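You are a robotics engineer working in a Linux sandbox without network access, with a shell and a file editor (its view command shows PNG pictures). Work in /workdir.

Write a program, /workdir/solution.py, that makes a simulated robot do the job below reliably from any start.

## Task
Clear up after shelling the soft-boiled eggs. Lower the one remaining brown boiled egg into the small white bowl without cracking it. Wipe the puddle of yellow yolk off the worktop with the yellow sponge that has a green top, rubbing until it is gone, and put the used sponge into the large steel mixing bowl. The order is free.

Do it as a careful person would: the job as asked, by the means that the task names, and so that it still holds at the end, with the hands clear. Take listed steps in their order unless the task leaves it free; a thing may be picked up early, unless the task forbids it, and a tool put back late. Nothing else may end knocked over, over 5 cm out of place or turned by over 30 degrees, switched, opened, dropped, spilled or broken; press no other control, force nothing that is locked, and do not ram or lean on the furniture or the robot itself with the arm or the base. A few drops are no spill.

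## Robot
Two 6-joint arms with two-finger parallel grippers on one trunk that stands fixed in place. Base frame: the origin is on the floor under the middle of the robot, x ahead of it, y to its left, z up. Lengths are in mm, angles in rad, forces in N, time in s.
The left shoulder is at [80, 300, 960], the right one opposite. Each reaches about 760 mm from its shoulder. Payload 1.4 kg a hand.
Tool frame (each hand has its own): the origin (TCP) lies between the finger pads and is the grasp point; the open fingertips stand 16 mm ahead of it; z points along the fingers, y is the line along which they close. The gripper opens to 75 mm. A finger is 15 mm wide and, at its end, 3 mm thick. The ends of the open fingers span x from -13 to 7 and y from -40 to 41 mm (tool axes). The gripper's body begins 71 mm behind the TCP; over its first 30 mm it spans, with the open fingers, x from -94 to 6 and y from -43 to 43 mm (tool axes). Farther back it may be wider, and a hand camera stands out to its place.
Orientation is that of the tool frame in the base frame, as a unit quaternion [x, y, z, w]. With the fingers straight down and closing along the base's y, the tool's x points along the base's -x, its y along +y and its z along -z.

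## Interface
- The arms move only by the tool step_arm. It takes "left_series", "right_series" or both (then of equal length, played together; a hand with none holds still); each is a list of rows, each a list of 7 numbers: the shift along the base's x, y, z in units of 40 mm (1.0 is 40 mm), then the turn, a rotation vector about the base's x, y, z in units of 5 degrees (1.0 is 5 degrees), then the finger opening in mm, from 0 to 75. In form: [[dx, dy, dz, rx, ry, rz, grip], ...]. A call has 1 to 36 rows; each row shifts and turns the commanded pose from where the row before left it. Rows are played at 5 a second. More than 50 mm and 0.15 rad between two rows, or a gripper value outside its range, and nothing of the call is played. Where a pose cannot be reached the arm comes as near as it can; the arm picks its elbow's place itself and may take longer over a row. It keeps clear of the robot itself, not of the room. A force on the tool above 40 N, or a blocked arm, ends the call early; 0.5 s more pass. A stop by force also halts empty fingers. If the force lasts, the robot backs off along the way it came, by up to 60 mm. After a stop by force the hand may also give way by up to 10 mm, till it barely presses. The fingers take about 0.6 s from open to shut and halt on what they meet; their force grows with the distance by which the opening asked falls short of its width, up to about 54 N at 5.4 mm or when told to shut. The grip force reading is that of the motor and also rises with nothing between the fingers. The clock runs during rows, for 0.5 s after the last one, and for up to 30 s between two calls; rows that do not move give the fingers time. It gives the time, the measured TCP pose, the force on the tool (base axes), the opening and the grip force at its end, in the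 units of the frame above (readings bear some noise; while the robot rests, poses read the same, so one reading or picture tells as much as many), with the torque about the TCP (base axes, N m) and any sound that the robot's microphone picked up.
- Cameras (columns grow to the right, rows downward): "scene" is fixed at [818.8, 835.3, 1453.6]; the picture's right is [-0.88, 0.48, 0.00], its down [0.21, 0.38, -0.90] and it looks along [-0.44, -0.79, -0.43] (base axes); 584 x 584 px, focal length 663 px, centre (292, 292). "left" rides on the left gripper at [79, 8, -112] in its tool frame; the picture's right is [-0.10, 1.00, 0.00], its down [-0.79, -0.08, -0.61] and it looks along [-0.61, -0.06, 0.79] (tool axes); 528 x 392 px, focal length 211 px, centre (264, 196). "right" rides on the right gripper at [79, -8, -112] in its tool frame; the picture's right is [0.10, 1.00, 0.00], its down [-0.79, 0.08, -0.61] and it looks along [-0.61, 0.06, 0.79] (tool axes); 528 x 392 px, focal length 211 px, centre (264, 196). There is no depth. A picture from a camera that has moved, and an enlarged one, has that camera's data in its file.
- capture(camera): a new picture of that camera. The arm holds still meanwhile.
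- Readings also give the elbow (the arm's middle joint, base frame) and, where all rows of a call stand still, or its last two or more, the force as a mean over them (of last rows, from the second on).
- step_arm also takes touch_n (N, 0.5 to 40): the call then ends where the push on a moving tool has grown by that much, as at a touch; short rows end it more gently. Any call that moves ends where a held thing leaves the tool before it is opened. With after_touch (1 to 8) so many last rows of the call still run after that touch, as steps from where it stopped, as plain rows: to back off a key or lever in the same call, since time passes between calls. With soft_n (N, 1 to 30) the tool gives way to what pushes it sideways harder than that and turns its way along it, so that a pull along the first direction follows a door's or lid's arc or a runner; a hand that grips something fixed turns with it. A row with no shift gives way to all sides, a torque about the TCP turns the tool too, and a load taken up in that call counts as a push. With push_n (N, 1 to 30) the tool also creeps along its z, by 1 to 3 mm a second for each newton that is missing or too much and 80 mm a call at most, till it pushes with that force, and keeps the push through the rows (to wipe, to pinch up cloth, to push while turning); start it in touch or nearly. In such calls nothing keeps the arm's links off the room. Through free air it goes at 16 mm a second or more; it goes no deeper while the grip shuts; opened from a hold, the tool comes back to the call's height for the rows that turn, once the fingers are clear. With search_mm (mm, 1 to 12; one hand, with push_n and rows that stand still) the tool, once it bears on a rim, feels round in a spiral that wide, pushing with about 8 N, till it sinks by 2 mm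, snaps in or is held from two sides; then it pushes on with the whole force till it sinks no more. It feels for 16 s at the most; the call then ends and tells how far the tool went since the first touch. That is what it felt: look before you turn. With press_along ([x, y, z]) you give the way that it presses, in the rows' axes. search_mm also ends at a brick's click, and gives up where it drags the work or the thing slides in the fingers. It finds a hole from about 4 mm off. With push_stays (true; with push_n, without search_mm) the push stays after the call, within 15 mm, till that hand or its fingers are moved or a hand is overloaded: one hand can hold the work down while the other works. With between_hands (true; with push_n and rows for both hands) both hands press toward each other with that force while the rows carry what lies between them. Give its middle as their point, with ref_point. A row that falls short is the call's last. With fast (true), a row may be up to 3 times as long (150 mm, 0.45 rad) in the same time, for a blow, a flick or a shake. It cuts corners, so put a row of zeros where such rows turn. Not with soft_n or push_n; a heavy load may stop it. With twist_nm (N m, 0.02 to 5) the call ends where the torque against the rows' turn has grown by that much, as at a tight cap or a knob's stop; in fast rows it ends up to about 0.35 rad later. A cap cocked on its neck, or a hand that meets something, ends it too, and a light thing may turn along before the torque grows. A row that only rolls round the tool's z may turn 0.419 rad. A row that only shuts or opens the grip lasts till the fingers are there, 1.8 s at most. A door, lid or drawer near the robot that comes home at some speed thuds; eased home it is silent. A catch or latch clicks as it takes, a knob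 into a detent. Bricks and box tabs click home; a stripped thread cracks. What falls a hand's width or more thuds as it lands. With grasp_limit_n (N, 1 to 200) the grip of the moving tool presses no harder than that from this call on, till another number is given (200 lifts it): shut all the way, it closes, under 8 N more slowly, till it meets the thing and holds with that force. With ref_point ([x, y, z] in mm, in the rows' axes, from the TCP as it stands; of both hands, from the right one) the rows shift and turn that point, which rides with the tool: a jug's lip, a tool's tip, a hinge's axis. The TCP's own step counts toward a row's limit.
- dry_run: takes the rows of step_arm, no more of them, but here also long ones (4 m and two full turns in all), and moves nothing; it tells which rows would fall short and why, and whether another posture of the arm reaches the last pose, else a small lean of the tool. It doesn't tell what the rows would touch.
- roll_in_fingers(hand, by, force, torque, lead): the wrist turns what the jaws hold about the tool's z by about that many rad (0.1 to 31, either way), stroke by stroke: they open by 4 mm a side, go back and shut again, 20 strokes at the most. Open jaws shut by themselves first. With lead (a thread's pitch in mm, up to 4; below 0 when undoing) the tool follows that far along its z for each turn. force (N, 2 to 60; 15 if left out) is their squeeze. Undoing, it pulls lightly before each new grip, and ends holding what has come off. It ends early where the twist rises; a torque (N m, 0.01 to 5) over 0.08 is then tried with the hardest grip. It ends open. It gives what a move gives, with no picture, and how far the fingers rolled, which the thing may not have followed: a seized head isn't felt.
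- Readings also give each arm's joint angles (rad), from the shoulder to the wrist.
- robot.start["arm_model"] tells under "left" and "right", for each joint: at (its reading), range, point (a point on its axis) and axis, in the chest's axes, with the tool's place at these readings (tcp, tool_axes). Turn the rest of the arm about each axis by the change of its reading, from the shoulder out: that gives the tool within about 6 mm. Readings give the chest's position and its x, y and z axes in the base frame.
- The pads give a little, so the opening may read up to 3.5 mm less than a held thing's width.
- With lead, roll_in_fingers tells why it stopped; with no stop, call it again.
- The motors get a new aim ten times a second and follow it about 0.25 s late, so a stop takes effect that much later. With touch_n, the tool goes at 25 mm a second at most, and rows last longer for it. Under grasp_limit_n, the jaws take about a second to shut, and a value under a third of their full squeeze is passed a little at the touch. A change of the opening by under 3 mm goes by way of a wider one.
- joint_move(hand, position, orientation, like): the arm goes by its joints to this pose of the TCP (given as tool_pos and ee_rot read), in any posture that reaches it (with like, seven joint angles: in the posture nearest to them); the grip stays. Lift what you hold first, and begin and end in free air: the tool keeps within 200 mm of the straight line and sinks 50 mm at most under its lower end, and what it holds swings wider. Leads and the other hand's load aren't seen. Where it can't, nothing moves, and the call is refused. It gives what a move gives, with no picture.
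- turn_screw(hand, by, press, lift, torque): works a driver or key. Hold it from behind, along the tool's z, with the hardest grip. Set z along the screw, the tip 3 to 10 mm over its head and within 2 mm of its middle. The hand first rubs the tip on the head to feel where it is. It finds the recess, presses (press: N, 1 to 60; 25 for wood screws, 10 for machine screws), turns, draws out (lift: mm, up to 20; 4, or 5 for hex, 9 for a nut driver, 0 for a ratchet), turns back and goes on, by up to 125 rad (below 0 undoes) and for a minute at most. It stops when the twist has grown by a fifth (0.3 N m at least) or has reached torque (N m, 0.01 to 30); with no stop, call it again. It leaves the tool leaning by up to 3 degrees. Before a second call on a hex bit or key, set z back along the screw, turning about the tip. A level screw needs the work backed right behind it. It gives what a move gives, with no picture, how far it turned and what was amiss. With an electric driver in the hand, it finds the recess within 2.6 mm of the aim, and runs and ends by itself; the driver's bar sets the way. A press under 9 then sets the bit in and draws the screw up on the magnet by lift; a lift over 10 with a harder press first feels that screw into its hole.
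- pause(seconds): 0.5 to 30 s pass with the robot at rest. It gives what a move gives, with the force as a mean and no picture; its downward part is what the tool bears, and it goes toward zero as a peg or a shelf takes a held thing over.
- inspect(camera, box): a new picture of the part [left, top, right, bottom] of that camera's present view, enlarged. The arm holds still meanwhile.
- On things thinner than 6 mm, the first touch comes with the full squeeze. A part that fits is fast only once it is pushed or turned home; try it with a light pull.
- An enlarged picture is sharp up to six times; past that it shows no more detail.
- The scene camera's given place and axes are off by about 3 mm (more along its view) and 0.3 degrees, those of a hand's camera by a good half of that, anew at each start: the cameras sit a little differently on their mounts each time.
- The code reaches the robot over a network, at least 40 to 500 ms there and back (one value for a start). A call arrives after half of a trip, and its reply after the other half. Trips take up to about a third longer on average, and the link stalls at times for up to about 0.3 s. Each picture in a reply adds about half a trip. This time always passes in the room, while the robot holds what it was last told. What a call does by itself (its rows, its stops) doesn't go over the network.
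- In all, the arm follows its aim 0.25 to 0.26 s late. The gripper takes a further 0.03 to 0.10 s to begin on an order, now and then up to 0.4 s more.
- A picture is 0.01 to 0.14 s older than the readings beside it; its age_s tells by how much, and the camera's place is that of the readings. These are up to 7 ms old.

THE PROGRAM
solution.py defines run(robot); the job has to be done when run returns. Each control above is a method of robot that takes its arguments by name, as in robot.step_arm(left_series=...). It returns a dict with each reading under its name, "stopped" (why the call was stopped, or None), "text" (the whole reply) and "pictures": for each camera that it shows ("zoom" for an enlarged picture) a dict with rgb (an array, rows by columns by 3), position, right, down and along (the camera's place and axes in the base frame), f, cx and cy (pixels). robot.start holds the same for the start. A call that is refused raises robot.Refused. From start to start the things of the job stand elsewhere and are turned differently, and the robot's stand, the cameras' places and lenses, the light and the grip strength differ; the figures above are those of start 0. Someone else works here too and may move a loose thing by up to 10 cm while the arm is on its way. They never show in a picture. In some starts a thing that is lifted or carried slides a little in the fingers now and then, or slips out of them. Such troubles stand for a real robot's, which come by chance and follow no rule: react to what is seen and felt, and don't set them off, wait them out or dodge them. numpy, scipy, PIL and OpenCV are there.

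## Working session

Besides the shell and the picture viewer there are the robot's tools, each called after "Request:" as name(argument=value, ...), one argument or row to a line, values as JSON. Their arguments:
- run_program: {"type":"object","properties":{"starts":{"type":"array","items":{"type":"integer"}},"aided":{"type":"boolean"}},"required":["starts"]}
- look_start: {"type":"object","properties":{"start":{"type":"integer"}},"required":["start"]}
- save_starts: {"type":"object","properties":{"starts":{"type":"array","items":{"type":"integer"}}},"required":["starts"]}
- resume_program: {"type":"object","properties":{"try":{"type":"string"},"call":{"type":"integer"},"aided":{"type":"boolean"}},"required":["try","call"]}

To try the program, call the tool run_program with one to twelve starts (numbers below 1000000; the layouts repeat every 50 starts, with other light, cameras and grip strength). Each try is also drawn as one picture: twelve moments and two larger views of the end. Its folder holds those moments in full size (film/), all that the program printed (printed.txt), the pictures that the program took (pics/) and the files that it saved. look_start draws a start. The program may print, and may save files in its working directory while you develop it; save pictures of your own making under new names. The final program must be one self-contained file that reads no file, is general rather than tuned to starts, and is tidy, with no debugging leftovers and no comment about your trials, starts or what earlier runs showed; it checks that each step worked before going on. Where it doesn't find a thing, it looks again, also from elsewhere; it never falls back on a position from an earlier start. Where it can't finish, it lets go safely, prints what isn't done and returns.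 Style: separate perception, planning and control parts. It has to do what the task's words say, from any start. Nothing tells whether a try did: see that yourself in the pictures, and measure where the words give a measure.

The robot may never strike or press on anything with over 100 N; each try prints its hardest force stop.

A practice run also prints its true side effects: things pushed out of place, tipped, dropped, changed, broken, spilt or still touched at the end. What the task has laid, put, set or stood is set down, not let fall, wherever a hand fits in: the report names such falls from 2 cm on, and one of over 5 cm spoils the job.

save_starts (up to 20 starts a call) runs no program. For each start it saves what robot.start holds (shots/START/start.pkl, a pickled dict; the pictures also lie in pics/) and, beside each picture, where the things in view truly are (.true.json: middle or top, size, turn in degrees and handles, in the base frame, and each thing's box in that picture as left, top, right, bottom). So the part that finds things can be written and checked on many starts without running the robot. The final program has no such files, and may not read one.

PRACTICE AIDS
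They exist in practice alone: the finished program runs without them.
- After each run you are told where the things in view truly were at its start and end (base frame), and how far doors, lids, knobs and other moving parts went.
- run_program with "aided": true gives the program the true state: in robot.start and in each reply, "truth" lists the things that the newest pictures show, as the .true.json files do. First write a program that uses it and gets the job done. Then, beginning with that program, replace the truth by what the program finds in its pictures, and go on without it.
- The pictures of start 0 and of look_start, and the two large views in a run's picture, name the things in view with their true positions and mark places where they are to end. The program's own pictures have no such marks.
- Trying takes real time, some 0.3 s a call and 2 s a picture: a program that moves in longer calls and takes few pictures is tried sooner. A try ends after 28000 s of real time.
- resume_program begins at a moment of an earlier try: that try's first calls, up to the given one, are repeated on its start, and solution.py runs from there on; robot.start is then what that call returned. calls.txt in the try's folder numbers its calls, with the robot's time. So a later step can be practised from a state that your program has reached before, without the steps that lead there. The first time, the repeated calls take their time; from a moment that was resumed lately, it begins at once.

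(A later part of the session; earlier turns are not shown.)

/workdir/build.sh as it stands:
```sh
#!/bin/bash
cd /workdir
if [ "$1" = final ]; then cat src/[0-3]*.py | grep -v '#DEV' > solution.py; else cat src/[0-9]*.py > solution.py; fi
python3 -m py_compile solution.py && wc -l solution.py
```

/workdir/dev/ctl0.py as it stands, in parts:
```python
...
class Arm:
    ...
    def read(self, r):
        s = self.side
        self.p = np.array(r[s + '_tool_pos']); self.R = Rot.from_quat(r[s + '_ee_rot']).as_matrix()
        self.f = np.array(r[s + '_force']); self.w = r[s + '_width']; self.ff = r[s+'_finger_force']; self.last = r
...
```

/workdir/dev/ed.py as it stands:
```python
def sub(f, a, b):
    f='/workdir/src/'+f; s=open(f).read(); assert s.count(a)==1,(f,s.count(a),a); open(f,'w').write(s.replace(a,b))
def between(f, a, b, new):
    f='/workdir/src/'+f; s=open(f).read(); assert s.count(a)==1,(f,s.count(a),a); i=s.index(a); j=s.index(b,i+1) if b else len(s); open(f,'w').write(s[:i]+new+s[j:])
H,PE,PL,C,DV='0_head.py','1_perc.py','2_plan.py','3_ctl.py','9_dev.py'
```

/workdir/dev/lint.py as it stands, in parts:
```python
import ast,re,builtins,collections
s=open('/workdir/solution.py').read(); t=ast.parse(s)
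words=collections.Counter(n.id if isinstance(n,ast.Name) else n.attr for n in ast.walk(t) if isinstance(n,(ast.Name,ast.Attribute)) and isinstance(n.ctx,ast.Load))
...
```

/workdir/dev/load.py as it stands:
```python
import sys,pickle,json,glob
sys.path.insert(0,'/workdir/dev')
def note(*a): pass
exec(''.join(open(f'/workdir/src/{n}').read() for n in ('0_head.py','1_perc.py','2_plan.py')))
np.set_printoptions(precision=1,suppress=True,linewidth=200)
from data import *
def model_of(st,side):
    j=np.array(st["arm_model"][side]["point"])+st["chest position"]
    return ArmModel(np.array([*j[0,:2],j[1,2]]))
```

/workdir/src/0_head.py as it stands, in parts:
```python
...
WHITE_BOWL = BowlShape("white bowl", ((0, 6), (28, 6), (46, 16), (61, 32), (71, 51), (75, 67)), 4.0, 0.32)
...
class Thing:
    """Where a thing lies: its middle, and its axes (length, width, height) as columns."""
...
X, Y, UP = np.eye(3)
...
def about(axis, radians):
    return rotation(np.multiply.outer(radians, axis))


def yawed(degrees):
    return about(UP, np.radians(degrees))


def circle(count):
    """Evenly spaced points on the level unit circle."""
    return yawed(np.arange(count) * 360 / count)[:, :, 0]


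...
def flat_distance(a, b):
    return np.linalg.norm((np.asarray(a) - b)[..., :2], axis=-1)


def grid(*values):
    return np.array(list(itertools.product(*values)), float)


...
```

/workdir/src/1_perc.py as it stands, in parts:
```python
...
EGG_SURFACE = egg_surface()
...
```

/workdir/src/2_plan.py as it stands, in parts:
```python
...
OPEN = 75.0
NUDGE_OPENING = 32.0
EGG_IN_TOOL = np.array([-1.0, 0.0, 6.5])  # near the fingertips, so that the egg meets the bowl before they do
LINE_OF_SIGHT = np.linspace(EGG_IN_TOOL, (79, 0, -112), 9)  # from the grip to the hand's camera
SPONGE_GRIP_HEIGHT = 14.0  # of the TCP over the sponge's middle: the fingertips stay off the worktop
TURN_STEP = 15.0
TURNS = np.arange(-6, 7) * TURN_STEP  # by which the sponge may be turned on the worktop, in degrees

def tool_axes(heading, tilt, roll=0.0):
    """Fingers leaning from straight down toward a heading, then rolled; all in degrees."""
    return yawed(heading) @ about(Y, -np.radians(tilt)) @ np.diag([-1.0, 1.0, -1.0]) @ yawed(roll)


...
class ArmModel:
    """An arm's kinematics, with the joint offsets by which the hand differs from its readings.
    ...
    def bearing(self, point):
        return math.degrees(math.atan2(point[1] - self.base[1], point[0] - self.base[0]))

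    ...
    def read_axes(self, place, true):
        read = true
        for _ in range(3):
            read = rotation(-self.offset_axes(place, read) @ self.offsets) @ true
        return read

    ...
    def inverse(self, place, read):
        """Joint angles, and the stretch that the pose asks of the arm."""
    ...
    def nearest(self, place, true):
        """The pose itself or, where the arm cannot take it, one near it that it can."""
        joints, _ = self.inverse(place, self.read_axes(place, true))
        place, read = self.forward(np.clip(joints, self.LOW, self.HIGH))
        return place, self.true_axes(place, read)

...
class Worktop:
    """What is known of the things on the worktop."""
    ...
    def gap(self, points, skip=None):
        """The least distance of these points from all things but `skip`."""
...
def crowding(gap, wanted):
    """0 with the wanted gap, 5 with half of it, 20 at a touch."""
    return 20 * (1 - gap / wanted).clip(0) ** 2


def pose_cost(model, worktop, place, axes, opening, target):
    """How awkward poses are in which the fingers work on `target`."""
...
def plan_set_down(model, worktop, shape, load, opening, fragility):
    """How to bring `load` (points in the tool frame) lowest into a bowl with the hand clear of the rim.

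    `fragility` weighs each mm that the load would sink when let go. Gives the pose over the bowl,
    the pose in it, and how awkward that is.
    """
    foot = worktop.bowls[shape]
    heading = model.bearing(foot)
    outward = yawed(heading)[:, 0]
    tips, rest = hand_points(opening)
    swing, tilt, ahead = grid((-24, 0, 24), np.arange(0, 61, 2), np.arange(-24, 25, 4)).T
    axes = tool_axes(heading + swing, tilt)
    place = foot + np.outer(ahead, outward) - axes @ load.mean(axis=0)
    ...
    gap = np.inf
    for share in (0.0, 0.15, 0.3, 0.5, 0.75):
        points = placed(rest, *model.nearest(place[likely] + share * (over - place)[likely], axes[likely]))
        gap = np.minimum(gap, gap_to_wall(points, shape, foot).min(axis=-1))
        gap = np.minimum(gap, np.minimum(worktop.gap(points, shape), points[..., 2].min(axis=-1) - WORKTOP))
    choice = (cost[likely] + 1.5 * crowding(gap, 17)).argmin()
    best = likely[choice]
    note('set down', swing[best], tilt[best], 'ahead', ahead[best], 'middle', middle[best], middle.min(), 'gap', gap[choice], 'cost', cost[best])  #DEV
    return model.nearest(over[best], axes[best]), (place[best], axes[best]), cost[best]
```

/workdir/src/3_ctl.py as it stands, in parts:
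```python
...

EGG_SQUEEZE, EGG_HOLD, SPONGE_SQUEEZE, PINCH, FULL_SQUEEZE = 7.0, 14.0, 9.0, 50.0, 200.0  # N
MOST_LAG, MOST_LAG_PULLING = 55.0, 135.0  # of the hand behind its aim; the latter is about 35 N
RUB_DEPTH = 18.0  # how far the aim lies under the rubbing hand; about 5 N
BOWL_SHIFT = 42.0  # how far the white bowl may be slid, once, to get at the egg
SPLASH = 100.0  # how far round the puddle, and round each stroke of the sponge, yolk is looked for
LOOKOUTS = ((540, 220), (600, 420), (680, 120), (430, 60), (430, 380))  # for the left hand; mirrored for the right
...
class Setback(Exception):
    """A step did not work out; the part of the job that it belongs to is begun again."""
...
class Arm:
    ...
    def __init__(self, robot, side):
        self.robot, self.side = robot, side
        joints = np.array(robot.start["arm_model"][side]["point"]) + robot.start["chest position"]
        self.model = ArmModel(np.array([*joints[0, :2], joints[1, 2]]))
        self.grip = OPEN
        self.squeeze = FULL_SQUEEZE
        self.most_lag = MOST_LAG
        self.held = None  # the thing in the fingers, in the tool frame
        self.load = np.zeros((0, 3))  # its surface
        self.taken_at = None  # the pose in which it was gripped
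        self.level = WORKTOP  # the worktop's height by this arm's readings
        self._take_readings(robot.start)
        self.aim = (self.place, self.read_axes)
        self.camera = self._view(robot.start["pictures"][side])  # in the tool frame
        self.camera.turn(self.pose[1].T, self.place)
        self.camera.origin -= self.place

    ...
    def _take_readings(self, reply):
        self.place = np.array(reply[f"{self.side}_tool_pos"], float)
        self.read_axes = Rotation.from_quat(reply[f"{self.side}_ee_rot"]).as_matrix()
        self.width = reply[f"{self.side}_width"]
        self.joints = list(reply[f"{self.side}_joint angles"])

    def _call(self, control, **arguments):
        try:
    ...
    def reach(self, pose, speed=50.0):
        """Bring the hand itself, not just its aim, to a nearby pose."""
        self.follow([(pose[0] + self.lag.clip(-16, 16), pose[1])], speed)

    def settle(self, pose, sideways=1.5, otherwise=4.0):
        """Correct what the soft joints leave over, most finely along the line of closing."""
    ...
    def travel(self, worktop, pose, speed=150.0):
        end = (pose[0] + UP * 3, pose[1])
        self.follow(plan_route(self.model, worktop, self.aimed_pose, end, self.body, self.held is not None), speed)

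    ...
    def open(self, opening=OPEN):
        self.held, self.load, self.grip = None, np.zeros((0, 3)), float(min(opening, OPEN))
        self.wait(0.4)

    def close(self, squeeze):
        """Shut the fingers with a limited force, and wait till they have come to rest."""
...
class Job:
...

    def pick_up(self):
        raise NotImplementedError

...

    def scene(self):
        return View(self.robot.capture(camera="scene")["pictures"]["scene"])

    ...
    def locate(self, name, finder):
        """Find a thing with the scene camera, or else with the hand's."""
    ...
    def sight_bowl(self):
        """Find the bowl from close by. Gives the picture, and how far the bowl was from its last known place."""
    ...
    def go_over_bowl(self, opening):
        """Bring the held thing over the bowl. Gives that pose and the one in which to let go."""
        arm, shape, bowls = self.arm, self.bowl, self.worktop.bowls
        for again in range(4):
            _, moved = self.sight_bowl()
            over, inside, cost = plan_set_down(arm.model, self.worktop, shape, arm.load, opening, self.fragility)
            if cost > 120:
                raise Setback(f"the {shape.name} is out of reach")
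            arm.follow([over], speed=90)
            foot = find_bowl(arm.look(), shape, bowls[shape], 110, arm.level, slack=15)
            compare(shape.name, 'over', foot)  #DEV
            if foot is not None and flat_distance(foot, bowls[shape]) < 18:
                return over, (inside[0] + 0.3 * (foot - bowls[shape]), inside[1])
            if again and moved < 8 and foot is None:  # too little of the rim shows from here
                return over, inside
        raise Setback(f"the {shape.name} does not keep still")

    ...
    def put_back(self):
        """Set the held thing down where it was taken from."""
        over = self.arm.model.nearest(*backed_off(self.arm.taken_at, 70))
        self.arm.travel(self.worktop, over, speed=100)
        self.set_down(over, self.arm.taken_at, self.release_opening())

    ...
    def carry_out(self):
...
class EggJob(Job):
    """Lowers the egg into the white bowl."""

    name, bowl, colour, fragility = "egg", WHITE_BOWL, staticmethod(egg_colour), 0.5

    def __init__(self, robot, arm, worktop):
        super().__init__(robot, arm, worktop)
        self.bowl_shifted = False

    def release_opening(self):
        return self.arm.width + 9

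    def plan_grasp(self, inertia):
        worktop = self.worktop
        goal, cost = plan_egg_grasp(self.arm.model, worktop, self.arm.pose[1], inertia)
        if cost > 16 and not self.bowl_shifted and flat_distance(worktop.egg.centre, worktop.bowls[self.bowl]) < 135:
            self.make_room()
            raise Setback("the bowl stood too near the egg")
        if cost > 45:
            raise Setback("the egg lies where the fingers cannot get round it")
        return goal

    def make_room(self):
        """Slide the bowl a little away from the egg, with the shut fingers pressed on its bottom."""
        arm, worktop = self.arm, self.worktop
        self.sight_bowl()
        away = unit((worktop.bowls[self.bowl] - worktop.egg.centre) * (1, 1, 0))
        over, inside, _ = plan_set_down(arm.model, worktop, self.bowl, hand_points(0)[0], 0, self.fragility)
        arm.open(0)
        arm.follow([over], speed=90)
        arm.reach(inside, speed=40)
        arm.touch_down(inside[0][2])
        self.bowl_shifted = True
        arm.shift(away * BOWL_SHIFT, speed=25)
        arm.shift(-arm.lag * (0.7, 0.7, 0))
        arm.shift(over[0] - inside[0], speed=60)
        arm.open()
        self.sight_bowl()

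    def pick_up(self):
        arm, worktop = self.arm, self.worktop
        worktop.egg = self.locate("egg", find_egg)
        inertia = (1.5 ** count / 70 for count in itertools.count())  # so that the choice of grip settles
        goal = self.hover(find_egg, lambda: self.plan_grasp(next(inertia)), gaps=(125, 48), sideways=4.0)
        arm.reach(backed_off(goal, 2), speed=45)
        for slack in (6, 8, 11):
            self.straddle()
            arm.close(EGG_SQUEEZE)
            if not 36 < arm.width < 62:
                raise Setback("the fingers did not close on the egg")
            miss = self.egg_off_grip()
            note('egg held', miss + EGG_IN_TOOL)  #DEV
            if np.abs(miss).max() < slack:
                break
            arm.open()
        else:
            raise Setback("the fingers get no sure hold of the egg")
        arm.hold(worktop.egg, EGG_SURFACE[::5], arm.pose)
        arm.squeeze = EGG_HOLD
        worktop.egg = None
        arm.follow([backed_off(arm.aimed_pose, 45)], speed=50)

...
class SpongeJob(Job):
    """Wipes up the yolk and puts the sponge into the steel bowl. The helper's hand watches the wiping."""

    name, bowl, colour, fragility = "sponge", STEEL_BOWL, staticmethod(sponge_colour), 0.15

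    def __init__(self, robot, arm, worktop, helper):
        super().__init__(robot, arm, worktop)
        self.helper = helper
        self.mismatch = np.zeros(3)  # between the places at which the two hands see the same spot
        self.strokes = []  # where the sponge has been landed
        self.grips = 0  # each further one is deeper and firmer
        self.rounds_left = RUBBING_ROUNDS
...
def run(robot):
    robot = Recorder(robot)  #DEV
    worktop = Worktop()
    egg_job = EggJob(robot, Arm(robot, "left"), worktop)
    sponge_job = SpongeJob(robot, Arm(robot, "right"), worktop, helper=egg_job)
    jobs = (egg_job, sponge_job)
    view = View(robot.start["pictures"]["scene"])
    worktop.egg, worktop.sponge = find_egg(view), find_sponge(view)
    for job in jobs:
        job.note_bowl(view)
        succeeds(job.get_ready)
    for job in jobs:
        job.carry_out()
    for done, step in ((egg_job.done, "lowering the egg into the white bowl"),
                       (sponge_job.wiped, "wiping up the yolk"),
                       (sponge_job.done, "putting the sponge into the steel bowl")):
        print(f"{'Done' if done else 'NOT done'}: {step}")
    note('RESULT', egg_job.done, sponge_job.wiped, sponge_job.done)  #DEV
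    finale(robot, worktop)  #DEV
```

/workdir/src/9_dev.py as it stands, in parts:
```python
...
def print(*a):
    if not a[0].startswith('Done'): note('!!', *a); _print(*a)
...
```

```bash
cd /workdir; cp -r src src_before_rim; cat > /tmp/e.py <<'E'
exec(open('dev/ed.py').read())
sub(PL,'NUDGE_OPENING = 32.0\n','NUDGE_OPENING, RIM_OPENING = 32.0, 40.0\nBOWL_SHIFT = 35.0  # how far the white bowl may be slid, once, so that it stays in its place\n')
sub(PL,'''    the pose in it, and how awkward that is.''','''    the pose in it, and the room that the hand has there, less what the arm lacks in reach.''')
sub(PL,'''    return model.nearest(over[best], axes[best]), (place[best], axes[best]), cost[best]
''','''    inside = place[best], axes[best]
    room = gap[choice] - np.linalg.norm(model.nearest(*inside)[0] - place[best])
    return model.nearest(over[best], axes[best]), inside, room


def room_for_egg(model, worktop):
    """The room that the hand will have in the white bowl, even with a poor grip on the egg."""
    load = EGG_SURFACE[::5] @ about(Y, -0.65).T + EGG_IN_TOOL - (3, 0, 1)
    return plan_set_down(model, worktop, WHITE_BOWL, load, 57, EGG_FRAGILITY)[2]


def plan_bowl_shift(model, worktop):
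    """A grip on the white bowl's rim, and a shift into easier reach and away from the egg."""
    foot, egg = worktop.bowls[WHITE_BOWL], worktop.egg.centre
    feet = foot + circle(24) * BOWL_SHIFT
    astray = (np.abs(feet[:, 0] - egg[0] - 20) - 40).clip(0)  # the worktop is surely free in line with the egg
    cost = (((flat_distance(feet, model.base) - 570).clip(0) / 12) ** 2 + (astray / 4) ** 2
            + crowding(flat_distance(feet, egg) - 100, 70))
    shift = feet[cost.argmin()] - foot
    swing, tilt, roll = grid(np.arange(-90, 91, 10), np.arange(10, 41, 4), (-90, 90)).T
    heading = model.bearing(foot) + swing
    axes = tool_axes(heading, tilt, roll)
    place = foot + UP * (WHITE_BOWL.height - 6) - yawed(heading)[..., 0] * (WHITE_BOWL.radius - 4)
    cost = ((tilt - 20) / 6) ** 2 + sum(pose_cost(model, worktop, place + by, axes, RIM_OPENING, WHITE_BOWL)
                                        for by in (0, shift, UP * 50, shift + UP * 50))
    best = cost.argmin()
    note('bowl shift', shift, swing[best], tilt[best], roll[best], cost[best])  #DEV
    return (place[best], axes[best]), shift
''')
sub(PL,'TURN_STEP = 15.0\n','EGG_FRAGILITY, SPONGE_FRAGILITY = 0.5, 0.15\nTURN_STEP = 15.0\n')
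sub(C,'BOWL_SHIFT = 42.0  # how far the white bowl may be slid, once, to get at the egg\n','')
sub(C,'EGG_SQUEEZE, EGG_HOLD, SPONGE_SQUEEZE, PINCH, FULL_SQUEEZE = 7.0, 14.0, 9.0, 50.0, 200.0  # N','EGG_SQUEEZE, EGG_HOLD, RIM_SQUEEZE, SPONGE_SQUEEZE, PINCH, FULL_SQUEEZE = 7.0, 14.0, 6.0, 9.0, 50.0, 200.0  # N')
sub(C,'staticmethod(egg_colour), 0.5','staticmethod(egg_colour), EGG_FRAGILITY')
sub(C,'staticmethod(sponge_colour), 0.15','staticmethod(sponge_colour), SPONGE_FRAGILITY')
sub(C,'''            over, inside, cost = plan_set_down(arm.model, self.worktop, shape, arm.load, opening, self.fragility)
            if cost > 120:
                raise Setback(f"the {shape.name} is out of reach")
''','''            over, inside, room = plan_set_down(arm.model, self.worktop, shape, arm.load, opening, self.fragility)
            self.check_room(room)
''')
sub(C,'''    def scene(self):''','''    def check_room(self, room):
        """Make sure that this much room is enough for the hand in the bowl."""
        if room < -20:
            raise Setback(f"the {self.bowl.name} is out of reach")

    def scene(self):''')
sub(C,'''        self._take_readings(robot.start)
''','''        self.heard_crash = False
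        self._take_readings(robot.start)
''')
sub(C,'''        self.joints = list(reply[f"{self.side}_joint angles"])
''','''        self.joints = list(reply[f"{self.side}_joint angles"])
        self.heard_crash |= "crash" in str(reply.get("heard"))
''')
sub(C,'''((egg_job.done, "lowering the egg into the white bowl"),''','''((egg_job.done and not egg_job.arm.heard_crash, "lowering the egg whole into the white bowl"),''')
sub(C,'            self.make_room()\n','            self.shift_bowl()\n')
s=open(C).read(); a=s.index('    def make_room(self):'); b=s.index('    def pick_up(self):',a)
s=s[:a]+'''    def check_room(self, room):
        if room < 4 and not self.bowl_shifted:
            self.put_back()
            self.shift_bowl()
            raise Setback("the bowl stood too far off")
        if room < -2:
            raise Setback("the hand cannot bring the egg down to the bowl's bottom")

    def shift_bowl(self):
        """Take the bowl by its rim and slide it a little."""
        arm, worktop = self.arm, self.worktop
        self.sight_bowl()
        (place, axes), shift = plan_bowl_shift(arm.model, worktop)
        way_out = -axes[:, 2] * 60
        arm.open(RIM_OPENING)
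        arm.travel(worktop, arm.model.nearest(place + way_out, axes))
        arm.reach((place, axes), speed=40)
        arm.settle((place, axes), sideways=3.0)
        arm.close(RIM_SQUEEZE)
        arm.reach((place + shift, axes), speed=25)
        arm.settle((place + shift, axes), sideways=4.0, otherwise=6.0)
        arm.shift(-0.7 * arm.lag)
        arm.open(RIM_OPENING)
        arm.shift(way_out, speed=60)
        arm.open()
        before, worktop.bowls[self.bowl] = worktop.bowls[self.bowl], worktop.bowls[self.bowl] + shift
        self.sight_bowl()
        self.bowl_shifted = flat_distance(worktop.bowls[self.bowl], before) > 8

'''+s[b:]
open(C,'w').write(s)
sub(C,'''        worktop.egg = self.locate("egg", find_egg)
''','''        worktop.egg = self.locate("egg", find_egg)
        if not self.bowl_shifted and room_for_egg(arm.model, worktop) < 8:
            self.shift_bowl()
''')
E
python3 /tmp/e.py; cat > /tmp/t.py <<'E'
exec(open('dev/load.py').read())
out=[]
def note(*a): out.append(a)
m=ArmModel(np.array([60,300,960.])); w=Worktop()
import time
for b,e in (((685,425),(660,187)),((686,297),(610,137)),((665,408),(610,137)),((621,355),(610,137)),((730,380),(660,187)),((602,299),(560,187)),((444,255),(410,137)),((382,250),(410,137)),((500,200),(510,87))):
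  for off in (-4,4):
    m.offsets=np.radians([0,off,0,0]); w.bowls[WHITE_BOWL]=np.array([*b,900+2.5*off]); w.egg=Thing(np.array([*e,920.]),yawed(110))
    t=time.time(); r=room_for_egg(m,w); g,s=plan_bowl_shift(m,w); print(b,off,round(r,1),out[-1][1:],np.round(m.inverse(g[0],m.read_axes(*g))[0],1),round(time.time()-t,1))
E
python3 /tmp/t.py | sed 's/np.float64//g'
```

```text
(685, 425) -4 4.7 (array([-33.8,  -9.1,   0. ]), (-10.0), (30.0), (90.0), (5.397623441341592)) [ 0.2  0.8  1.   1.  -0.1  1.7] 0.3
(685, 425) 4 11.3 (array([-33.8,  -9.1,   0. ]), (10.0), (26.0), (-90.0), (1.9174136857354824)) [ 0.2  0.7  1.   0.9  0.1 -1.7] 0.3
(686, 297) -4 8.1 (array([-35.,   0.,   0.]), (-10.0), (30.0), (90.0), (3.2269361010666477)) [-0.   0.7  1.1  0.9 -0.1  1.7] 0.3
(686, 297) 4 12.4 (array([-35.,   0.,   0.]), (10.0), (26.0), (-90.0), (1.0009195682718912)) [ 0.   0.6  1.1  0.8  0.1 -1.7] 0.3
(665, 408) -4 9.3 (array([-33.8,  -9.1,   0. ]), (-10.0), (26.0), (90.0), (2.7621455613263675)) [ 0.1  0.7  1.   1.  -0.1  1.7] 0.3
(665, 408) 4 11.4 (array([-33.8,  -9.1,   0. ]), (-10.0), (22.0), (90.0), (0.6239791575742579)) [ 0.1  0.7  1.1  1.  -0.   1.7] 0.3
(621, 355) -4 13.4 (array([ 0., 35.,  0.]), (-10.0), (22.0), (90.0), (0.1111111111111111)) [ 0.1  0.6  1.3  1.  -0.   1.7] 0.3
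(621, 355) 4 15.6 (array([ 0., 35.,  0.]), (-10.0), (18.0), (90.0), (0.1111111111111111)) [ 0.   0.5  1.3  1.  -0.   1.7] 0.3
(730, 380) -4 -3.7 (array([-35.,   0.,   0.]), (10.0), (38.0), (-90.0), (11.380125647085794)) [ 0.1  0.8  1.   0.8  0.1 -1.7] 0.3
(730, 380) 4 3.6 (array([-35.,   0.,   0.]), (10.0), (34.0), (-90.0), (6.126342092909167)) [ 0.1  0.7  1.   0.7  0.1 -1.7] 0.3
(602, 299) -4 16.6 (array([ 9.1, 33.8,  0. ]), (-10.0), (18.0), (90.0), (0.1111111111111111)) [-0.1  0.5  1.3  1.1 -0.   1.7] 0.3
(602, 299) 4 16.6 (array([ 9.1, 33.8,  0. ]), (-20.0), (22.0), (-90.0), (0.1111111111111111)) [ 0.2  0.5  1.3  0.9 -0.2 -1.1] 0.3
(444, 255) -4 23.6 (array([ 9.1, 33.8,  0. ]), (-40.0), (22.0), (-90.0), (0.1111111111111111)) [ 0.2  0.3  1.7  1.1 -0.3 -0.5] 0.3
(444, 255) 4 21.0 (array([ 9.1, 33.8,  0. ]), (-50.0), (22.0), (-90.0), (0.1111111111111111)) [ 0.3  0.2  1.6  1.1 -0.4 -0.4] 0.3
(382, 250) -4 21.0 (array([ 9.1, 33.8,  0. ]), (-40.0), (18.0), (-90.0), (0.1111111111111111)) [ 0.3  0.1  1.9  1.1 -0.3 -0.5] 0.4
(382, 250) 4 18.7 (array([ 9.1, 33.8,  0. ]), (-50.0), (18.0), (-90.0), (0.1111111111111111)) [ 0.3  0.   1.8  1.1 -0.3 -0.3] 0.3
(500, 200) -4 21.4 (array([ 0., 35.,  0.]), (-30.0), (18.0), (-90.0), (0.1111111111111111)) [ 0.   0.4  1.5  1.1 -0.2 -0.8] 0.3
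(500, 200) 4 23.0 (array([ 0., 35.,  0.]), (-40.0), (18.0), (-90.0), (0.1111111111111111)) [ 0.1  0.4  1.4  1.1 -0.3 -0.6] 0.3Traceback (most recent call last):
  File "/tmp/e.py", line 61, in <module>
    s=open(C).read(); a=s.index('    def make_room(self):'); b=s.index('    def pick_up(self):',a)
      ~~~~^^^
FileNotFoundError: [Errno 2] No such file or directory: '3_ctl.py'
```

```bash
cd /workdir; cat dev/ed.py; cat > /tmp/e.py <<'E'
exec(open('dev/ed.py').read())
F='src/3_ctl.py'
s=open(F).read(); a=s.index('    def make_room(self):'); b=s.index('    def pick_up(self):',a)
s=s[:a]+'''    def check_room(self, room):
        if room < 4 and self.shifts_left:
            self.put_back()
            self.shift_bowl()
            raise Setback("the bowl stood too far off")
        if room < -2:
            raise Setback("the hand cannot bring the egg down to the bowl's bottom")

    def shift_bowl(self):
        """Take the bowl by its rim and slide it a little."""
        arm, worktop = self.arm, self.worktop
        self.sight_bowl()
        foot = worktop.bowls[self.bowl]
        (place, axes), shift = plan_bowl_shift(arm.model, worktop)
        way_out = -axes[:, 2] * 60
        arm.open(RIM_OPENING)
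        arm.travel(worktop, arm.model.nearest(place + way_out, axes))
        arm.reach((place, axes), speed=40)
        arm.settle((place, axes), sideways=3.0)
        self.shifts_left -= 1
        arm.close(RIM_SQUEEZE)
        arm.reach((place + shift, axes), speed=25)
        arm.settle((place + shift, axes), sideways=4.0, otherwise=6.0)
        arm.shift(-0.7 * arm.lag)
        arm.open(RIM_OPENING)
        arm.shift(way_out, speed=60)
        arm.open()
        worktop.bowls[self.bowl] = foot + shift
        self.sight_bowl()
        if flat_distance(worktop.bowls[self.bowl], foot) > 8:
            self.shifts_left = 0

'''+s[b:]
open(F,'w').write(s)
sub(C,'''        worktop.egg = self.locate("egg", find_egg)
''','''        worktop.egg = self.locate("egg", find_egg)
        if self.shifts_left and room_for_egg(arm.model, worktop) < 8:
            self.shift_bowl()
''')
sub(C,'        self.bowl_shifted = False\n','        self.shifts_left = 2  # tries at shifting the bowl\n')
sub(C,'cost > 16 and not self.bowl_shifted and','cost > 16 and self.shifts_left and')
sub(PL,'''    cost = ((tilt - 20) / 6) ** 2 + sum(pose_cost(model, worktop, place + by, axes, RIM_OPENING, WHITE_BOWL)
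                                        for by in (0, shift, UP * 50, shift + UP * 50))
''','''    cost = ((tilt - 20) / 6) ** 2 + (swing / 50) ** 2
    for by in (0, shift, UP * 50, shift + UP * 50):
        cost += pose_cost(model, worktop, place + by, axes, RIM_OPENING, WHITE_BOWL)
''')
E
python3 /tmp/e.py; grep -n bowl_shifted src/*; ./build.sh; 
# egg-only test build with the shift forced
python3 - <<'E'
s=open('/workdir/solution.py').read()
s=s.replace("room_for_egg(arm.model, worktop) < 8","room_for_egg(arm.model, worktop) < 80").replace("    for job in jobs:\n        job.carry_out()","    for job in jobs[:1]:\n        job.carry_out()")
open('/workdir/solution.py','w').write(s)
E
```

```text
def sub(f, a, b):
    f='/workdir/src/'+f; s=open(f).read(); assert s.count(a)==1,(f,s.count(a),a); open(f,'w').write(s.replace(a,b))
def between(f, a, b, new):
    f='/workdir/src/'+f; s=open(f).read(); assert s.count(a)==1,(f,s.count(a),a); i=s.index(a); j=s.index(b,i+1) if b else len(s); open(f,'w').write(s[:i]+new+s[j:])
H,PE,PL,C,DV='0_head.py','1_perc.py','2_plan.py','3_ctl.py','9_dev.py'
1853 solution.py
```

Request:
run_program(
  starts=[406,402,427,416,419,452],
  aided=true,
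)

```text
start 406: the program ran to its end; ended at 97 s after 52 calls; force stops 0; side effects: sponge was laid on the spill, not wiped over it; picture: runs/040_start406/film.png
truly, at the start (base frame, mm): boiled egg middle [610.0, 137.0, 920.0], turned -70.0 degrees; cereal bowl middle [686.0, 297.0, 934.0], turned 177.0 degrees; sponge middle [726.0, -78.0, 916.0]; steel mixing bowl middle [636.0, -348.0, 950.0], turned -11.0 degrees; back right burner knob middle [819.0, -167.0, 916.0], turned to 0.0 degrees (shut 0.0, open 150.0)
truly, at the end (base frame, mm): boiled egg middle [677.0, 283.0, 928.0], turned 32.0 degrees; cereal bowl middle [663.0, 290.0, 934.0], turned 174.0 degrees; sponge middle [726.0, -78.0, 916.0]; steel mixing bowl middle [636.0, -348.0, 950.0], turned -11.0 degrees
truly, parts that move: back right burner knob turns from 0 (shut) to 150 (open) degrees: 0 at the start, 0 to 0 on the way, 0 at the end; back left burner knob turns from 0 (shut) to 150 (open) degrees: 0 at the start, 0 to 0 on the way, 0 at the end; front left burner knob turns from 0 (shut) to 150 (open) degrees: 0 at the start, 0 to 0 on the way, 0 at the end; top narrow unit drawer slides from 0 (shut) to 660 (open) mm: 0 at the start, 0 to 0 on the way, 0 at the end; middle burner knob turns from 0 (shut) to 150 (open) degrees: 0 at the start, 0 to 0 on the way, 0 at the end; second narrow unit drawer slides from 0 (shut) to 660 (open) mm: 0 at the start, 0 to 0 on the way, 0 at the end; front right burner knob turns from 0 (shut) to 150 (open) degrees: 0 at the start, 0 to 0 on the way, 0 at the end; top wide unit pan drawer slides from 0 (shut) to 660 (open) mm: 0 at the start, 0 to 0 on the way, 0 at the end
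NOT done: wiping up the yolk
NOT done: putting the sponge into the steel bowl
RESULT True False False

start 402: the program ran to its end; ended at 101 s after 53 calls; force stops 0; side effects: sponge was laid on the spill, not wiped over it; picture: runs/040_start402/film.png
truly, at the start (base frame, mm): boiled egg middle [660.0, 187.0, 920.0], turned -70.0 degrees; cereal bowl middle [685.0, 425.0, 934.0], turned 9.0 degrees; sponge middle [764.0, -26.0, 916.0]; steel mixing bowl middle [668.0, -393.0, 950.0], turned 104.0 degrees
truly, at the end (base frame, mm): boiled egg middle [680.0, 434.0, 928.0], turned -7.0 degrees; cereal bowl middle [665.0, 428.0, 934.0], turned 14.0 degrees; sponge middle [764.0, -26.0, 916.0]; steel mixing bowl middle [668.0, -393.0, 950.0], turned 104.0 degrees
truly, parts that move: back left burner knob turns from 0 (shut) to 150 (open) degrees: 0 at the start, 0 to 0 on the way, 0 at the end; top narrow unit drawer slides from 0 (shut) to 660 (open) mm: 0 at the start, 0 to 0 on the way, 0 at the end; front left burner knob turns from 0 (shut) to 150 (open) degrees: 0 at the start, 0 to 0 on the way, 0 at the end; second narrow unit drawer slides from 0 (shut) to 660 (open) mm: 0 at the start, 0 to 0 on the way, 0 at the end; middle burner knob turns from 0 (shut) to 150 (open) degrees: 0 at the start, 0 to 0 on the way, 0 at the end; front right burner knob turns from 0 (shut) to 150 (open) degrees: 0 at the start, 0 to 0 on the way, 0 at the end; back right burner knob turns from 0 (shut) to 150 (open) degrees: 0 at the start, 0 to 0 on the way, 0 at the end; top wide unit pan drawer slides from 0 (shut) to 660 (open) mm: 0 at the start, 0 to 0 on the way, 0 at the end
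NOT done: wiping up the yolk
NOT done: putting the sponge into the steel bowl
RESULT True False False

start 427: the program ran to its end; ended at 91 s after 51 calls; force stops 0; side effects: sponge was laid on the spill, not wiped over it; picture: runs/040_start427/film.png
truly, at the start (base frame, mm): boiled egg middle [410.0, 137.0, 920.0], turned -70.0 degrees; cereal bowl middle [382.0, 296.0, 934.0], turned 108.0 degrees; sponge middle [363.0, -145.0, 916.0]; steel mixing bowl middle [485.0, -379.0, 950.0], turned 89.0 degrees; back left burner knob middle [619.0, 97.0, 916.0], turned to 0.0 degrees (shut 0.0, open 150.0); front left burner knob middle [619.0, 31.0, 916.0], turned to 0.0 degrees (shut 0.0, open 150.0); top narrow unit drawer middle [640.0, 425.0, 778.0], slid to 0.0 (shut 0.0, open 660.0); striped tea towel middle [716.0, 430.0, 911.0], its own corners [[588.0, 514.0, 903.0], [583.0, 498.0, 908.0], [586.0, 495.0, 915.0], [601.0, 512.0, 917.0]], 27% lying open
truly, at the end (base frame, mm): boiled egg middle [420.0, 309.0, 928.0], turned -5.0 degrees; cereal bowl middle [408.0, 308.0, 934.0], turned 109.0 degrees; sponge middle [363.0, -145.0, 916.0]; steel mixing bowl middle [485.0, -379.0, 950.0], turned 89.0 degrees; back right burner knob middle [619.0, -167.0, 916.0], turned to 0.0 degrees (shut 0.0, open 150.0); front right burner knob middle [619.0, -101.0, 916.0], turned to 0.0 degrees (shut 0.0, open 150.0)
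truly, parts that move: back left burner knob turns from 0 (shut) to 150 (open) degrees: 0 at the start, 0 to 0 on the way, 0 at the end; front left burner knob turns from 0 (shut) to 150 (open) degrees: 0 at the start, 0 to 0 on the way, 0 at the end; top narrow unit drawer slides from 0 (shut) to 660 (open) mm: 0 at the start, 0 to 0 on the way, 0 at the end; back right burner knob turns from 0 (shut) to 150 (open) degrees: 0 at the start, 0 to 0 on the way, 0 at the end; front right burner knob turns from 0 (shut) to 150 (open) degrees: 0 at the start, 0 to 0 on the way, 0 at the end; middle burner knob turns from 0 (shut) to 150 (open) degrees: 0 at the start, 0 to 0 on the way, 0 at the end; top wide unit pan drawer slides from 0 (shut) to 660 (open) mm: 0 at the start, 0 to 0 on the way, 0 at the end; second narrow unit drawer slides from 0 (shut) to 660 (open) mm: 0 at the start, 0 to 0 on the way, 0 at the end
NOT done: wiping up the yolk
NOT done: putting the sponge into the steel bowl
RESULT True False False

start 416: the program ran to its end; ended at 107 s after 53 calls; force stops 0; side effects: sponge was laid on the spill, not wiped over it; picture: runs/040_start416/film.png
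truly, at the start (base frame, mm): boiled egg middle [610.0, 137.0, 920.0], turned -70.0 degrees; cereal bowl middle [660.0, 403.0, 934.0], turned -28.0 degrees; sponge middle [582.0, -127.0, 916.0]; steel mixing bowl middle [614.0, -401.0, 950.0], turned 107.0 degrees; back right burner knob middle [819.0, -167.0, 916.0], turned to 0.0 degrees (shut 0.0, open 150.0)
truly, at the end (base frame, mm): boiled egg middle [630.0, 401.0, 928.0], turned -7.0 degrees; cereal bowl middle [625.0, 397.0, 934.0], turned -31.0 degrees; sponge middle [582.0, -127.0, 916.0]; steel mixing bowl middle [614.0, -401.0, 950.0], turned 107.0 degrees
truly, parts that move: back right burner knob turns from 0 (shut) to 150 (open) degrees: 0 at the start, 0 to 0 on the way, 0 at the end; top narrow unit drawer slides from 0 (shut) to 660 (open) mm: 0 at the start, 0 to 0 on the way, 0 at the end; back left burner knob turns from 0 (shut) to 150 (open) degrees: 0 at the start, 0 to 0 on the way, 0 at the end; front left burner knob turns from 0 (shut) to 150 (open) degrees: 0 at the start, 0 to 0 on the way, 0 at the end; second narrow unit drawer slides from 0 (shut) to 660 (open) mm: 0 at the start, 0 to 0 on the way, 0 at the end; middle burner knob turns from 0 (shut) to 150 (open) degrees: 0 at the start, 0 to 0 on the way, 0 at the end; front right burner knob turns from 0 (shut) to 150 (open) degrees: 0 at the start, 0 to 0 on the way, 0 at the end; top wide unit pan drawer slides from 0 (shut) to 660 (open) mm: 0 at the start, 0 to 0 on the way, 0 at the end
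NOT done: wiping up the yolk
NOT done: putting the sponge into the steel bowl
RESULT True False False

start 419: the program ran to its end; ended at 110 s after 54 calls; force stops 0; side effects: sponge was laid on the spill, not wiped over it; picture: runs/040_start419/film.png
truly, at the start (base frame, mm): boiled egg middle [610.0, 137.0, 920.0], turned -70.0 degrees; cereal bowl middle [665.0, 408.0, 934.0], turned -144.0 degrees; sponge middle [618.0, -135.0, 916.0]; steel mixing bowl middle [605.0, -409.0, 950.0], turned 89.0 degrees; back right burner knob middle [819.0, -167.0, 916.0], turned to 0.0 degrees (shut 0.0, open 150.0)
truly, at the end (base frame, mm): boiled egg middle [646.0, 404.0, 928.0], turned -3.0 degrees; cereal bowl middle [643.0, 402.0, 934.0], turned -147.0 degrees; sponge middle [618.0, -135.0, 916.0]; steel mixing bowl middle [605.0, -409.0, 950.0], turned 89.0 degrees
truly, parts that move: back right burner knob turns from 0 (shut) to 150 (open) degrees: 0 at the start, 0 to 0 on the way, 0 at the end; top narrow unit drawer slides from 0 (shut) to 660 (open) mm: 0 at the start, 0 to 0 on the way, 0 at the end; back left burner knob turns from 0 (shut) to 150 (open) degrees: 0 at the start, 0 to 0 on the way, 0 at the end; front left burner knob turns from 0 (shut) to 150 (open) degrees: 0 at the start, 0 to 0 on the way, 0 at the end; second narrow unit drawer slides from 0 (shut) to 660 (open) mm: 0 at the start, 0 to 0 on the way, 0 at the end; middle burner knob turns from 0 (shut) to 150 (open) degrees: 0 at the start, 0 to 0 on the way, 0 at the end; front right burner knob turns from 0 (shut) to 150 (open) degrees: 0 at the start, 0 to 0 on the way, 0 at the end; top wide unit pan drawer slides from 0 (shut) to 660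 (open) mm: 0 at the start, 0 to 0 on the way, 0 at the end
NOT done: wiping up the yolk
NOT done: putting the sponge into the steel bowl
RESULT True False False

start 452: the program ran to its end; ended at 116 s after 53 calls; force stops 0; side effects: sponge was laid on the spill, not wiped over it; picture: runs/040_start452/film.png
truly, at the start (base frame, mm): boiled egg middle [660.0, 187.0, 920.0], turned -70.0 degrees; cereal bowl middle [685.0, 425.0, 934.0], turned 9.0 degrees; sponge middle [764.0, -26.0, 916.0]; steel mixing bowl middle [668.0, -393.0, 950.0], turned 104.0 degrees
truly, at the end (base frame, mm): boiled egg middle [724.0, 517.0, 929.0], turned 45.0 degrees; cereal bowl middle [705.0, 519.0, 934.0], turned 10.0 degrees; sponge middle [764.0, -26.0, 916.0]; steel mixing bowl middle [668.0, -393.0, 950.0], turned 104.0 degrees
truly, parts that move: back left burner knob turns from 0 (shut) to 150 (open) degrees: 0 at the start, 0 to 0 on the way, 0 at the end; top narrow unit drawer slides from 0 (shut) to 660 (open) mm: 0 at the start, 0 to 0 on the way, 0 at the end; front left burner knob turns from 0 (shut) to 150 (open) degrees: 0 at the start, 0 to 0 on the way, 0 at the end; second narrow unit drawer slides from 0 (shut) to 660 (open) mm: 0 at the start, 0 to 0 on the way, 0 at the end; middle burner knob turns from 0 (shut) to 150 (open) degrees: 0 at the start, 0 to 0 on the way, 0 at the end; front right burner knob turns from 0 (shut) to 150 (open) degrees: 0 at the start, 0 to 0 on the way, 0 at the end; back right burner knob turns from 0 (shut) to 150 (open) degrees: 0 at the start, 0 to 0 on the way, 0 at the end; top wide unit pan drawer slides from 0 (shut) to 660 (open) mm: 0 at the start, 0 to 0 on the way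, 0 at the end
NOT done: wiping up the yolk
NOT done: putting the sponge into the steel bowl
RESULT True False False
```

```bash
cd /workdir; python3 drops.py 0 040; for s in 402 452; do echo == $s; grep -v 'view \|likeness\|^white bowl\|^steel\|egg grasp\|see egg\|egg in tool\|straddle\|hover' runs/040_start$s/log.txt | sed 's/|.*//' | sed -n 7,62p | cut -c1-130; done
```

```text
6 (array([928., 929., 930., 931.]), array([2, 2, 1, 1]))
040_452 z931 r30 bx702 ez15 ex-4 t60 a24 gap5 held1,7 dn3
040_406 z930 r22 bx662 ez-7 ex2 t46 a16 gap9 held-3,7 dn-4
040_416 z929 r7 bx625 ez6 ex-4 t34 a4 gap14 held-2,11 dn-1
040_402 z929 r24 bx659 ez9 ex-4 t44 a16 gap13 held2,9 dn-0
040_427 z928 r11 bx408 ez10 ex-4 t24 a0 gap21 held-0,6 dn-1
040_419 z928 r4 bx643 ez16 ex-2 t36 a4 gap13 held-3,12 dn-2
== 402
set down 0.00 50.00 ahead 20.00 middle 934.37 929.23 gap 9.32 cost 11.58
bowl look 75.00 102.00 47.00 hidden 0.00 steep 0.50 3.33
19 l travel<sight_bowl 21 [ 609.   407.6 1075.4] h11 t47 lag [ 1 -1 -3] F7 w75.0 0.1 
  see white bowl hand [681.5 427.7 910. ] err [-3.5  2.7]
bowl shift [-33.8  -9.1   0. ] 10.00 30.00 -90.00 2.82
21 l wait<open<shift_bowl 2 [ 609.2  407.4 1075.5] h11 t47 lag [ 1  0 -4] F7 w40.0 0.0 
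26 l travel<shift_bowl 19 [ 588.4  388.  1020.8] h111 t29 lag [-1  3  5] F8 w40.0 0.0 
28 l reach<shift_bowl 10 [612.8 401.9 980.5] h112 t30 lag [ 2  2 -4] F5 w40.0 0.1 
29 l shift<settle 2 [616.9 402.8 978.1] h112 t31 lag [-1  1 -9] F1 w40.0 0.1 
30 l shift<settle 2 [614.2 401.4 965.4] h112 t30 lag [-1  1 -2] F4 w40.0 0.1 
31 l shift<settle 1 [615.  401.8 969.2] h112 t30 lag [ 1  1 -1] F7 w40.0 0.1 
32 l shift<close 3 [615.1 401.4 969.3] h112 t30 lag [ 0  1 -1] F5 w40.0 0.1 
MOVED cereal bowl [685.0, 425.0, 934.0] [680.0, 430.0, 938.0]
36 l wait<close<shift_bowl 2 [613.8 399.8 967.7] h112 t30 lag [1 2 1] F1 w4.5 10.0 
37 l wait<close<shift_bowl 2 [613.7 399.8 967.6] h112 t30 lag [2 2 1] F2 w4.5 9.7 
MOVED cereal bowl [680.0, 430.0, 939.0] [653.0, 423.0, 940.0]
39 l reach<shift_bowl 7 [585.5 393.4 966.5] h112 t30 lag [-2  2  6] F8 w4.1 6.7 
40 l shift<shift_bowl 3 [585.7 392.8 966. ] h112 t30 lag [-1  1  2] F4 w4.1 7.7 
MOVED cereal bowl [653.0, 423.0, 940.0] [659.0, 426.0, 934.0]
42 l wait<open<shift_bowl 2 [587.5 392.6 967.1] h112 t30 lag [-3  1  1] F4 w40.1 0.2 
44 l shift<shift_bowl 7 [ 557.4  383.5 1011.7] h111 t29 lag [ 0 -1  8] F3 w40.1 0.0 
45 l wait<open<shift_bowl 2 [ 557.4  383.5 1011.8] h111 t29 lag [ 0 -1  8] F2 w75.0 0.1 
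bowl look 45.00 74.00 44.00 hidden 0.00 steep 0.48 2.67
50 l travel<sight_bowl 19 [ 602.2  411.2 1057.2] h12 t44 lag [ 1 -1 -3] F10 w75.0 0.1 
  see white bowl hand [655.2 429.1 909. ] err [-3.8  3.1]
59 l reach<pick_up 8 [651.5 196.2 932.2] h-46 t47 lag [ 2  0 -6] F10 w75.0 0.0 
62 l shift<close 3 [652.2 191.8 932.4] h-46 t47 lag [ 0  0 -3] F2 w75.0 0.1 
66 l wait<close<pick_up 2 [652.4 191.9 934.3] h-46 t47 lag [ 0  0 -5] F4 w45.6 6.7 
67 l wait<close<pick_up 2 [652.4 191.9 934.3] h-46 t47 lag [ 0  0 -5] F4 w45.6 6.6 
egg held [1.6 3.5 9.3]
69 l pick_up<attempt 7 [635.4 205.9 952.8] h-46 t46 lag [ 2  2 15] F3 w45.4 15.4 
bowl look 45.00 88.00 47.00 hidden 0.04 steep 0.51 2.78
74 l travel<sight_bowl 19 [ 609.4  415.4 1065.9] h12 t46 lag [2 4 1] F8 w45.0 13.3 
  see white bowl hand [655.2 433.6 909.2] err [-3.8  7.6]
set down 0.00 44.00 ahead 16.00 middle 936.49 936.03 gap 13.21 cost 3.86
78 l go_over_bowl<put_into_bowl 9 [ 645.1  426.5 1029.3] h12 t44 lag [ 1  5 -3] F8 w45.0 12.8 
  see white bowl over [656.7 434.6 909.2] err [-2.3  8.6]
80 l reach<set_down 6 [654.2 435.5 974.9] h13 t42 lag [ 3  3 10] F6 w44.8 12.2 
82 l reach<set_down 5 [661.6 436.6 970.1] h13 t44 lag [ 4  2 -3] F7 w44.8 12.0 
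83 l shift<settle 2 [664.2 435.9 962.1] h13 t44 lag [ 3  2 -3] F4 w44.8 11.8 
85 l reach<set_down 5 [667.3 437.8 945.3] h13 t44 lag [ 2  0 -4] F13 w44.8 11.5 
MOVED cereal bowl [660.0, 427.0, 934.0] [663.0, 428.0, 934.0]
86 l shift<touch_down 4 [670.  437.5 944.2] h13 t46 lag [ -4   0 -13] F14 w44.8 11.7 
MOVED cereal bowl [663.0, 428.0, 934.0] [665.0, 428.0, 934.0]
87 l shift<touch_down 1 [670.9 437.9 944. ] h13 t46 lag [ -5  -1 -15] F9 w44.8 11.7 
down at [ 4.7  1.7 -0.3]
88 l shift<set_down 3 [670.5 437.7 944.1] h13 t46 lag [ -3   0 -10] F6 w44.8 11.4 
90 l wait<open<set_down 2 [670.8 437.4 944.6] h13 t46 lag [ -3   0 -11] F2 w54.8 0.1 
94 l set_down<put_into_bowl 12 [ 643.5  430.2 1038.9] h13 t45 lag [-1  0 -7] F1 w54.8 0.0 
bowl look 45.00 88.00 47.00 hidden 0.04 steep 0.51 2.79
96 l travel<sight_bowl 7 [ 611.9  423.3 1059.7] h12 t46 lag [-1  0  7] F10 w54.8 0.0 
  see white bowl hand [661.7 433.6 909.7] err [-3.3  5.6]
share in white bowl 0.15
101 l travel<park 21 [ 280.1  358.6 1064.4] h15 t15 lag [-3  0 -1] F3 w54.8 0.1 
!! NOT done: wiping up the yolk
!! NOT done: putting the sponge into the steel bowl
== 452
set down 0.00 50.00 ahead 16.00 middle 934.37 929.23 gap 8.12 cost 10.00
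bowl look 90.00 116.00 47.00 hidden 0.00 steep 0.51 3.44
20 l travel<sight_bowl 20 [ 596.7  410.1 1089. ] h11 t47 lag [ 2 -3 -3] F1 w75.0 0.3 
  see white bowl hand [683.9 425.1 912.8] err [-1.1  0.1]
bowl shift [-33.8  -9.1   0. ] 10.00 30.00 -90.00 2.85
22 l wait<open<shift_bowl 2 [ 596.8  409.8 1089. ] h11 t47 lag [ 2 -2 -3] F2 w40.0 0.1 
MOVED cereal bowl [685.0, 425.0, 934.0] [702.0, 518.0, 934.0]
27 l travel<shift_bowl 19 [ 592.1  388.9 1023.2] h111 t30 lag [-2 -1  6] F4 w40.0 0.1 
30 l reach<shift_bowl 10 [613.5 397.9 980.3] h111 t30 lag [ 2  1 -1] F6 w40.0 0.1 
31 l shift<settle 1 [616.8 398.7 974.5] h111 t30 lag [2 1 0] F5 w40.0 0.0 
32 l shift<close 3 [617.4 398.9 975.1] h111 t30 lag [0 0 0] F2 w40.0 0.0 
36 l wait<close<shift_bowl 2 [617.6 398.6 975.3] h111 t30 lag [ 0  1 -1] F1 w0.0 29.9 
37 l wait<close<shift_bowl 2 [617.6 398.6 975.3] h111 t30 lag [ 0  1 -1] F0 w0.0 30.0 
39 l reach<shift_bowl 7 [584.2 390.4 967.2] h111 t29 lag [0 0 6] F7 w0.0 29.1 
40 l shift<shift_bowl 3 [585.1 390.5 965.9] h111 t29 lag [-1  0  3] F4 w0.0 29.6 
42 l wait<open<shift_bowl 2 [585.1 390.4 965.8] h111 t29 lag [-1  0  3] F4 w40.0 0.0 
44 l shift<shift_bowl 8 [ 557.   381.6 1011.5] h111 t29 lag [-1 -2  9] F2 w40.0 0.0 
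46 l wait<open<shift_bowl 2 [ 557.2  381.9 1011.8] h111 t29 lag [-1 -2  9] F3 w75.0 0.1 
bowl look 45.00 74.00 44.00 hidden 0.00 steep 0.48 2.68
50 l travel<sight_bowl 19 [ 603.5  409.2 1057.9] h12 t44 lag [ 2 -2 -1] F14 w75.0 0.1 
  see white bowl hand [699.6 515.  914.2] err [-2.4 -3. ]
bowl look 105.00 116.00 53.00 hidden 0.00 steep 0.44 4.35
54 l travel<sight_bowl 6 [ 601.   479.3 1087.1] h18 t51 lag [-1  2 13] F9 w75.0 0.0 
  see white bowl hand [699.1 522.  914.8] err [-2.9  4. ]
72 l reach<pick_up 8 [651.5 191.1 936.3] h-42 t44 lag [ 0 -4 -6] F2 w75.0 0.0 
74 l shift<close 3 [652.4 191.3 936.9] h-42 t44 lag [-1 -2 -3] F12 w75.0 0.1 
77 l wait<close<pick_up 2 [652.7 190.9 936.9] h-43 t44 lag [-1 -1 -3] F6 w46.8 5.7 
78 l wait<close<pick_up 2 [652.7 190.9 936.9] h-43 t44 lag [-1 -1 -3] F5 w46.8 5.1 
egg held [ 1.2 -0.4  6.9]
81 l pick_up<attempt 7 [636.4 202.9 955.1] h-42 t42 lag [ 0  1 19] F4 w46.3 14.2 
bowl look 105.00 116.00 53.00 hidden 0.00 steep 0.44 4.36
85 l travel<sight_bowl 17 [ 597.7  486.5 1097.1] h19 t52 lag [2 1 4] F14 w44.9 15.0 
  see white bowl hand [698.1 521.5 914.7] err [-3.9  3.5]
set down 0.00 60.00 ahead 24.00 middle 944.44 941.55 gap 4.54 cost 10.05
90 l go_over_bowl<put_into_bowl 12 [ 695.7  520.5 1030.5] h19 t59 lag [2 1 0] F11 w44.9 15.3 
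  see white bowl over [701.1 520.5 916.2] err [-0.9  2.5]
93 l reach<set_down 6 [705.5 523.1 990. ] h19 t59 lag [3 2 3] F5 w44.9 15.5 
95 l reach<set_down 6 [714.4 527.  964.5] h19 t59 lag [2 1 0] F14 w44.9 14.5 
MOVED cereal bowl [702.0, 518.0, 934.0] [705.0, 519.0, 934.0]
97 l reach<set_down 5 [720.1 528.7 954.3] h19 t60 lag [-1  0 -4] F11 w44.9 16.0 
MOVED cereal bowl [705.0, 519.0, 934.0] [708.0, 520.0, 934.0]
98 l shift<touch_down 5 [722.4 529.1 952.9] h19 t62 lag [ -6  -2 -15] F11 w44.9 15.5 
100 l shift<touch_down 1 [721.8 529.8 952.4] h19 t62 lag [ -6  -3 -16] F9 w44.9 14.9 
down at [5.1 2.5 3. ]
101 l shift<set_down 3 [718.1 528.4 949.2] h19 t61 lag [-1  0 -8] F9 w44.9 15.6 
103 l wait<open<set_down 2 [718.5 528.  949.9] h19 t61 lag [-1  0 -9] F1 w55.0 0.2 
MOVED cereal bowl [708.0, 521.0, 934.0] [705.0, 519.0, 934.0]
106 l set_down<put_into_bowl 12 [ 695.7  520.9 1035.3] h19 t60 lag [-1 -1  2] F4 w55.0 0.1 
bowl look 105.00 116.00 53.00 hidden 0.00 steep 0.44 4.35
110 l travel<sight_bowl 13 [ 599.3  487.7 1090.3] h19 t52 lag [ 0 -1 10] F3 w55.0 0.1 
  see white bowl hand [703.6 524.  913.7] err [-1.4  5. ]
share in white bowl 0.18
116 l travel<park 22 [ 280.6  362.  1063.6] h15 t15 lag [-3 -4 -1] F4 w55.0 0.1 
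!! NOT done: wiping up the yolk
!! NOT done: putting the sponge into the steel bowl
RESULT True False False
```

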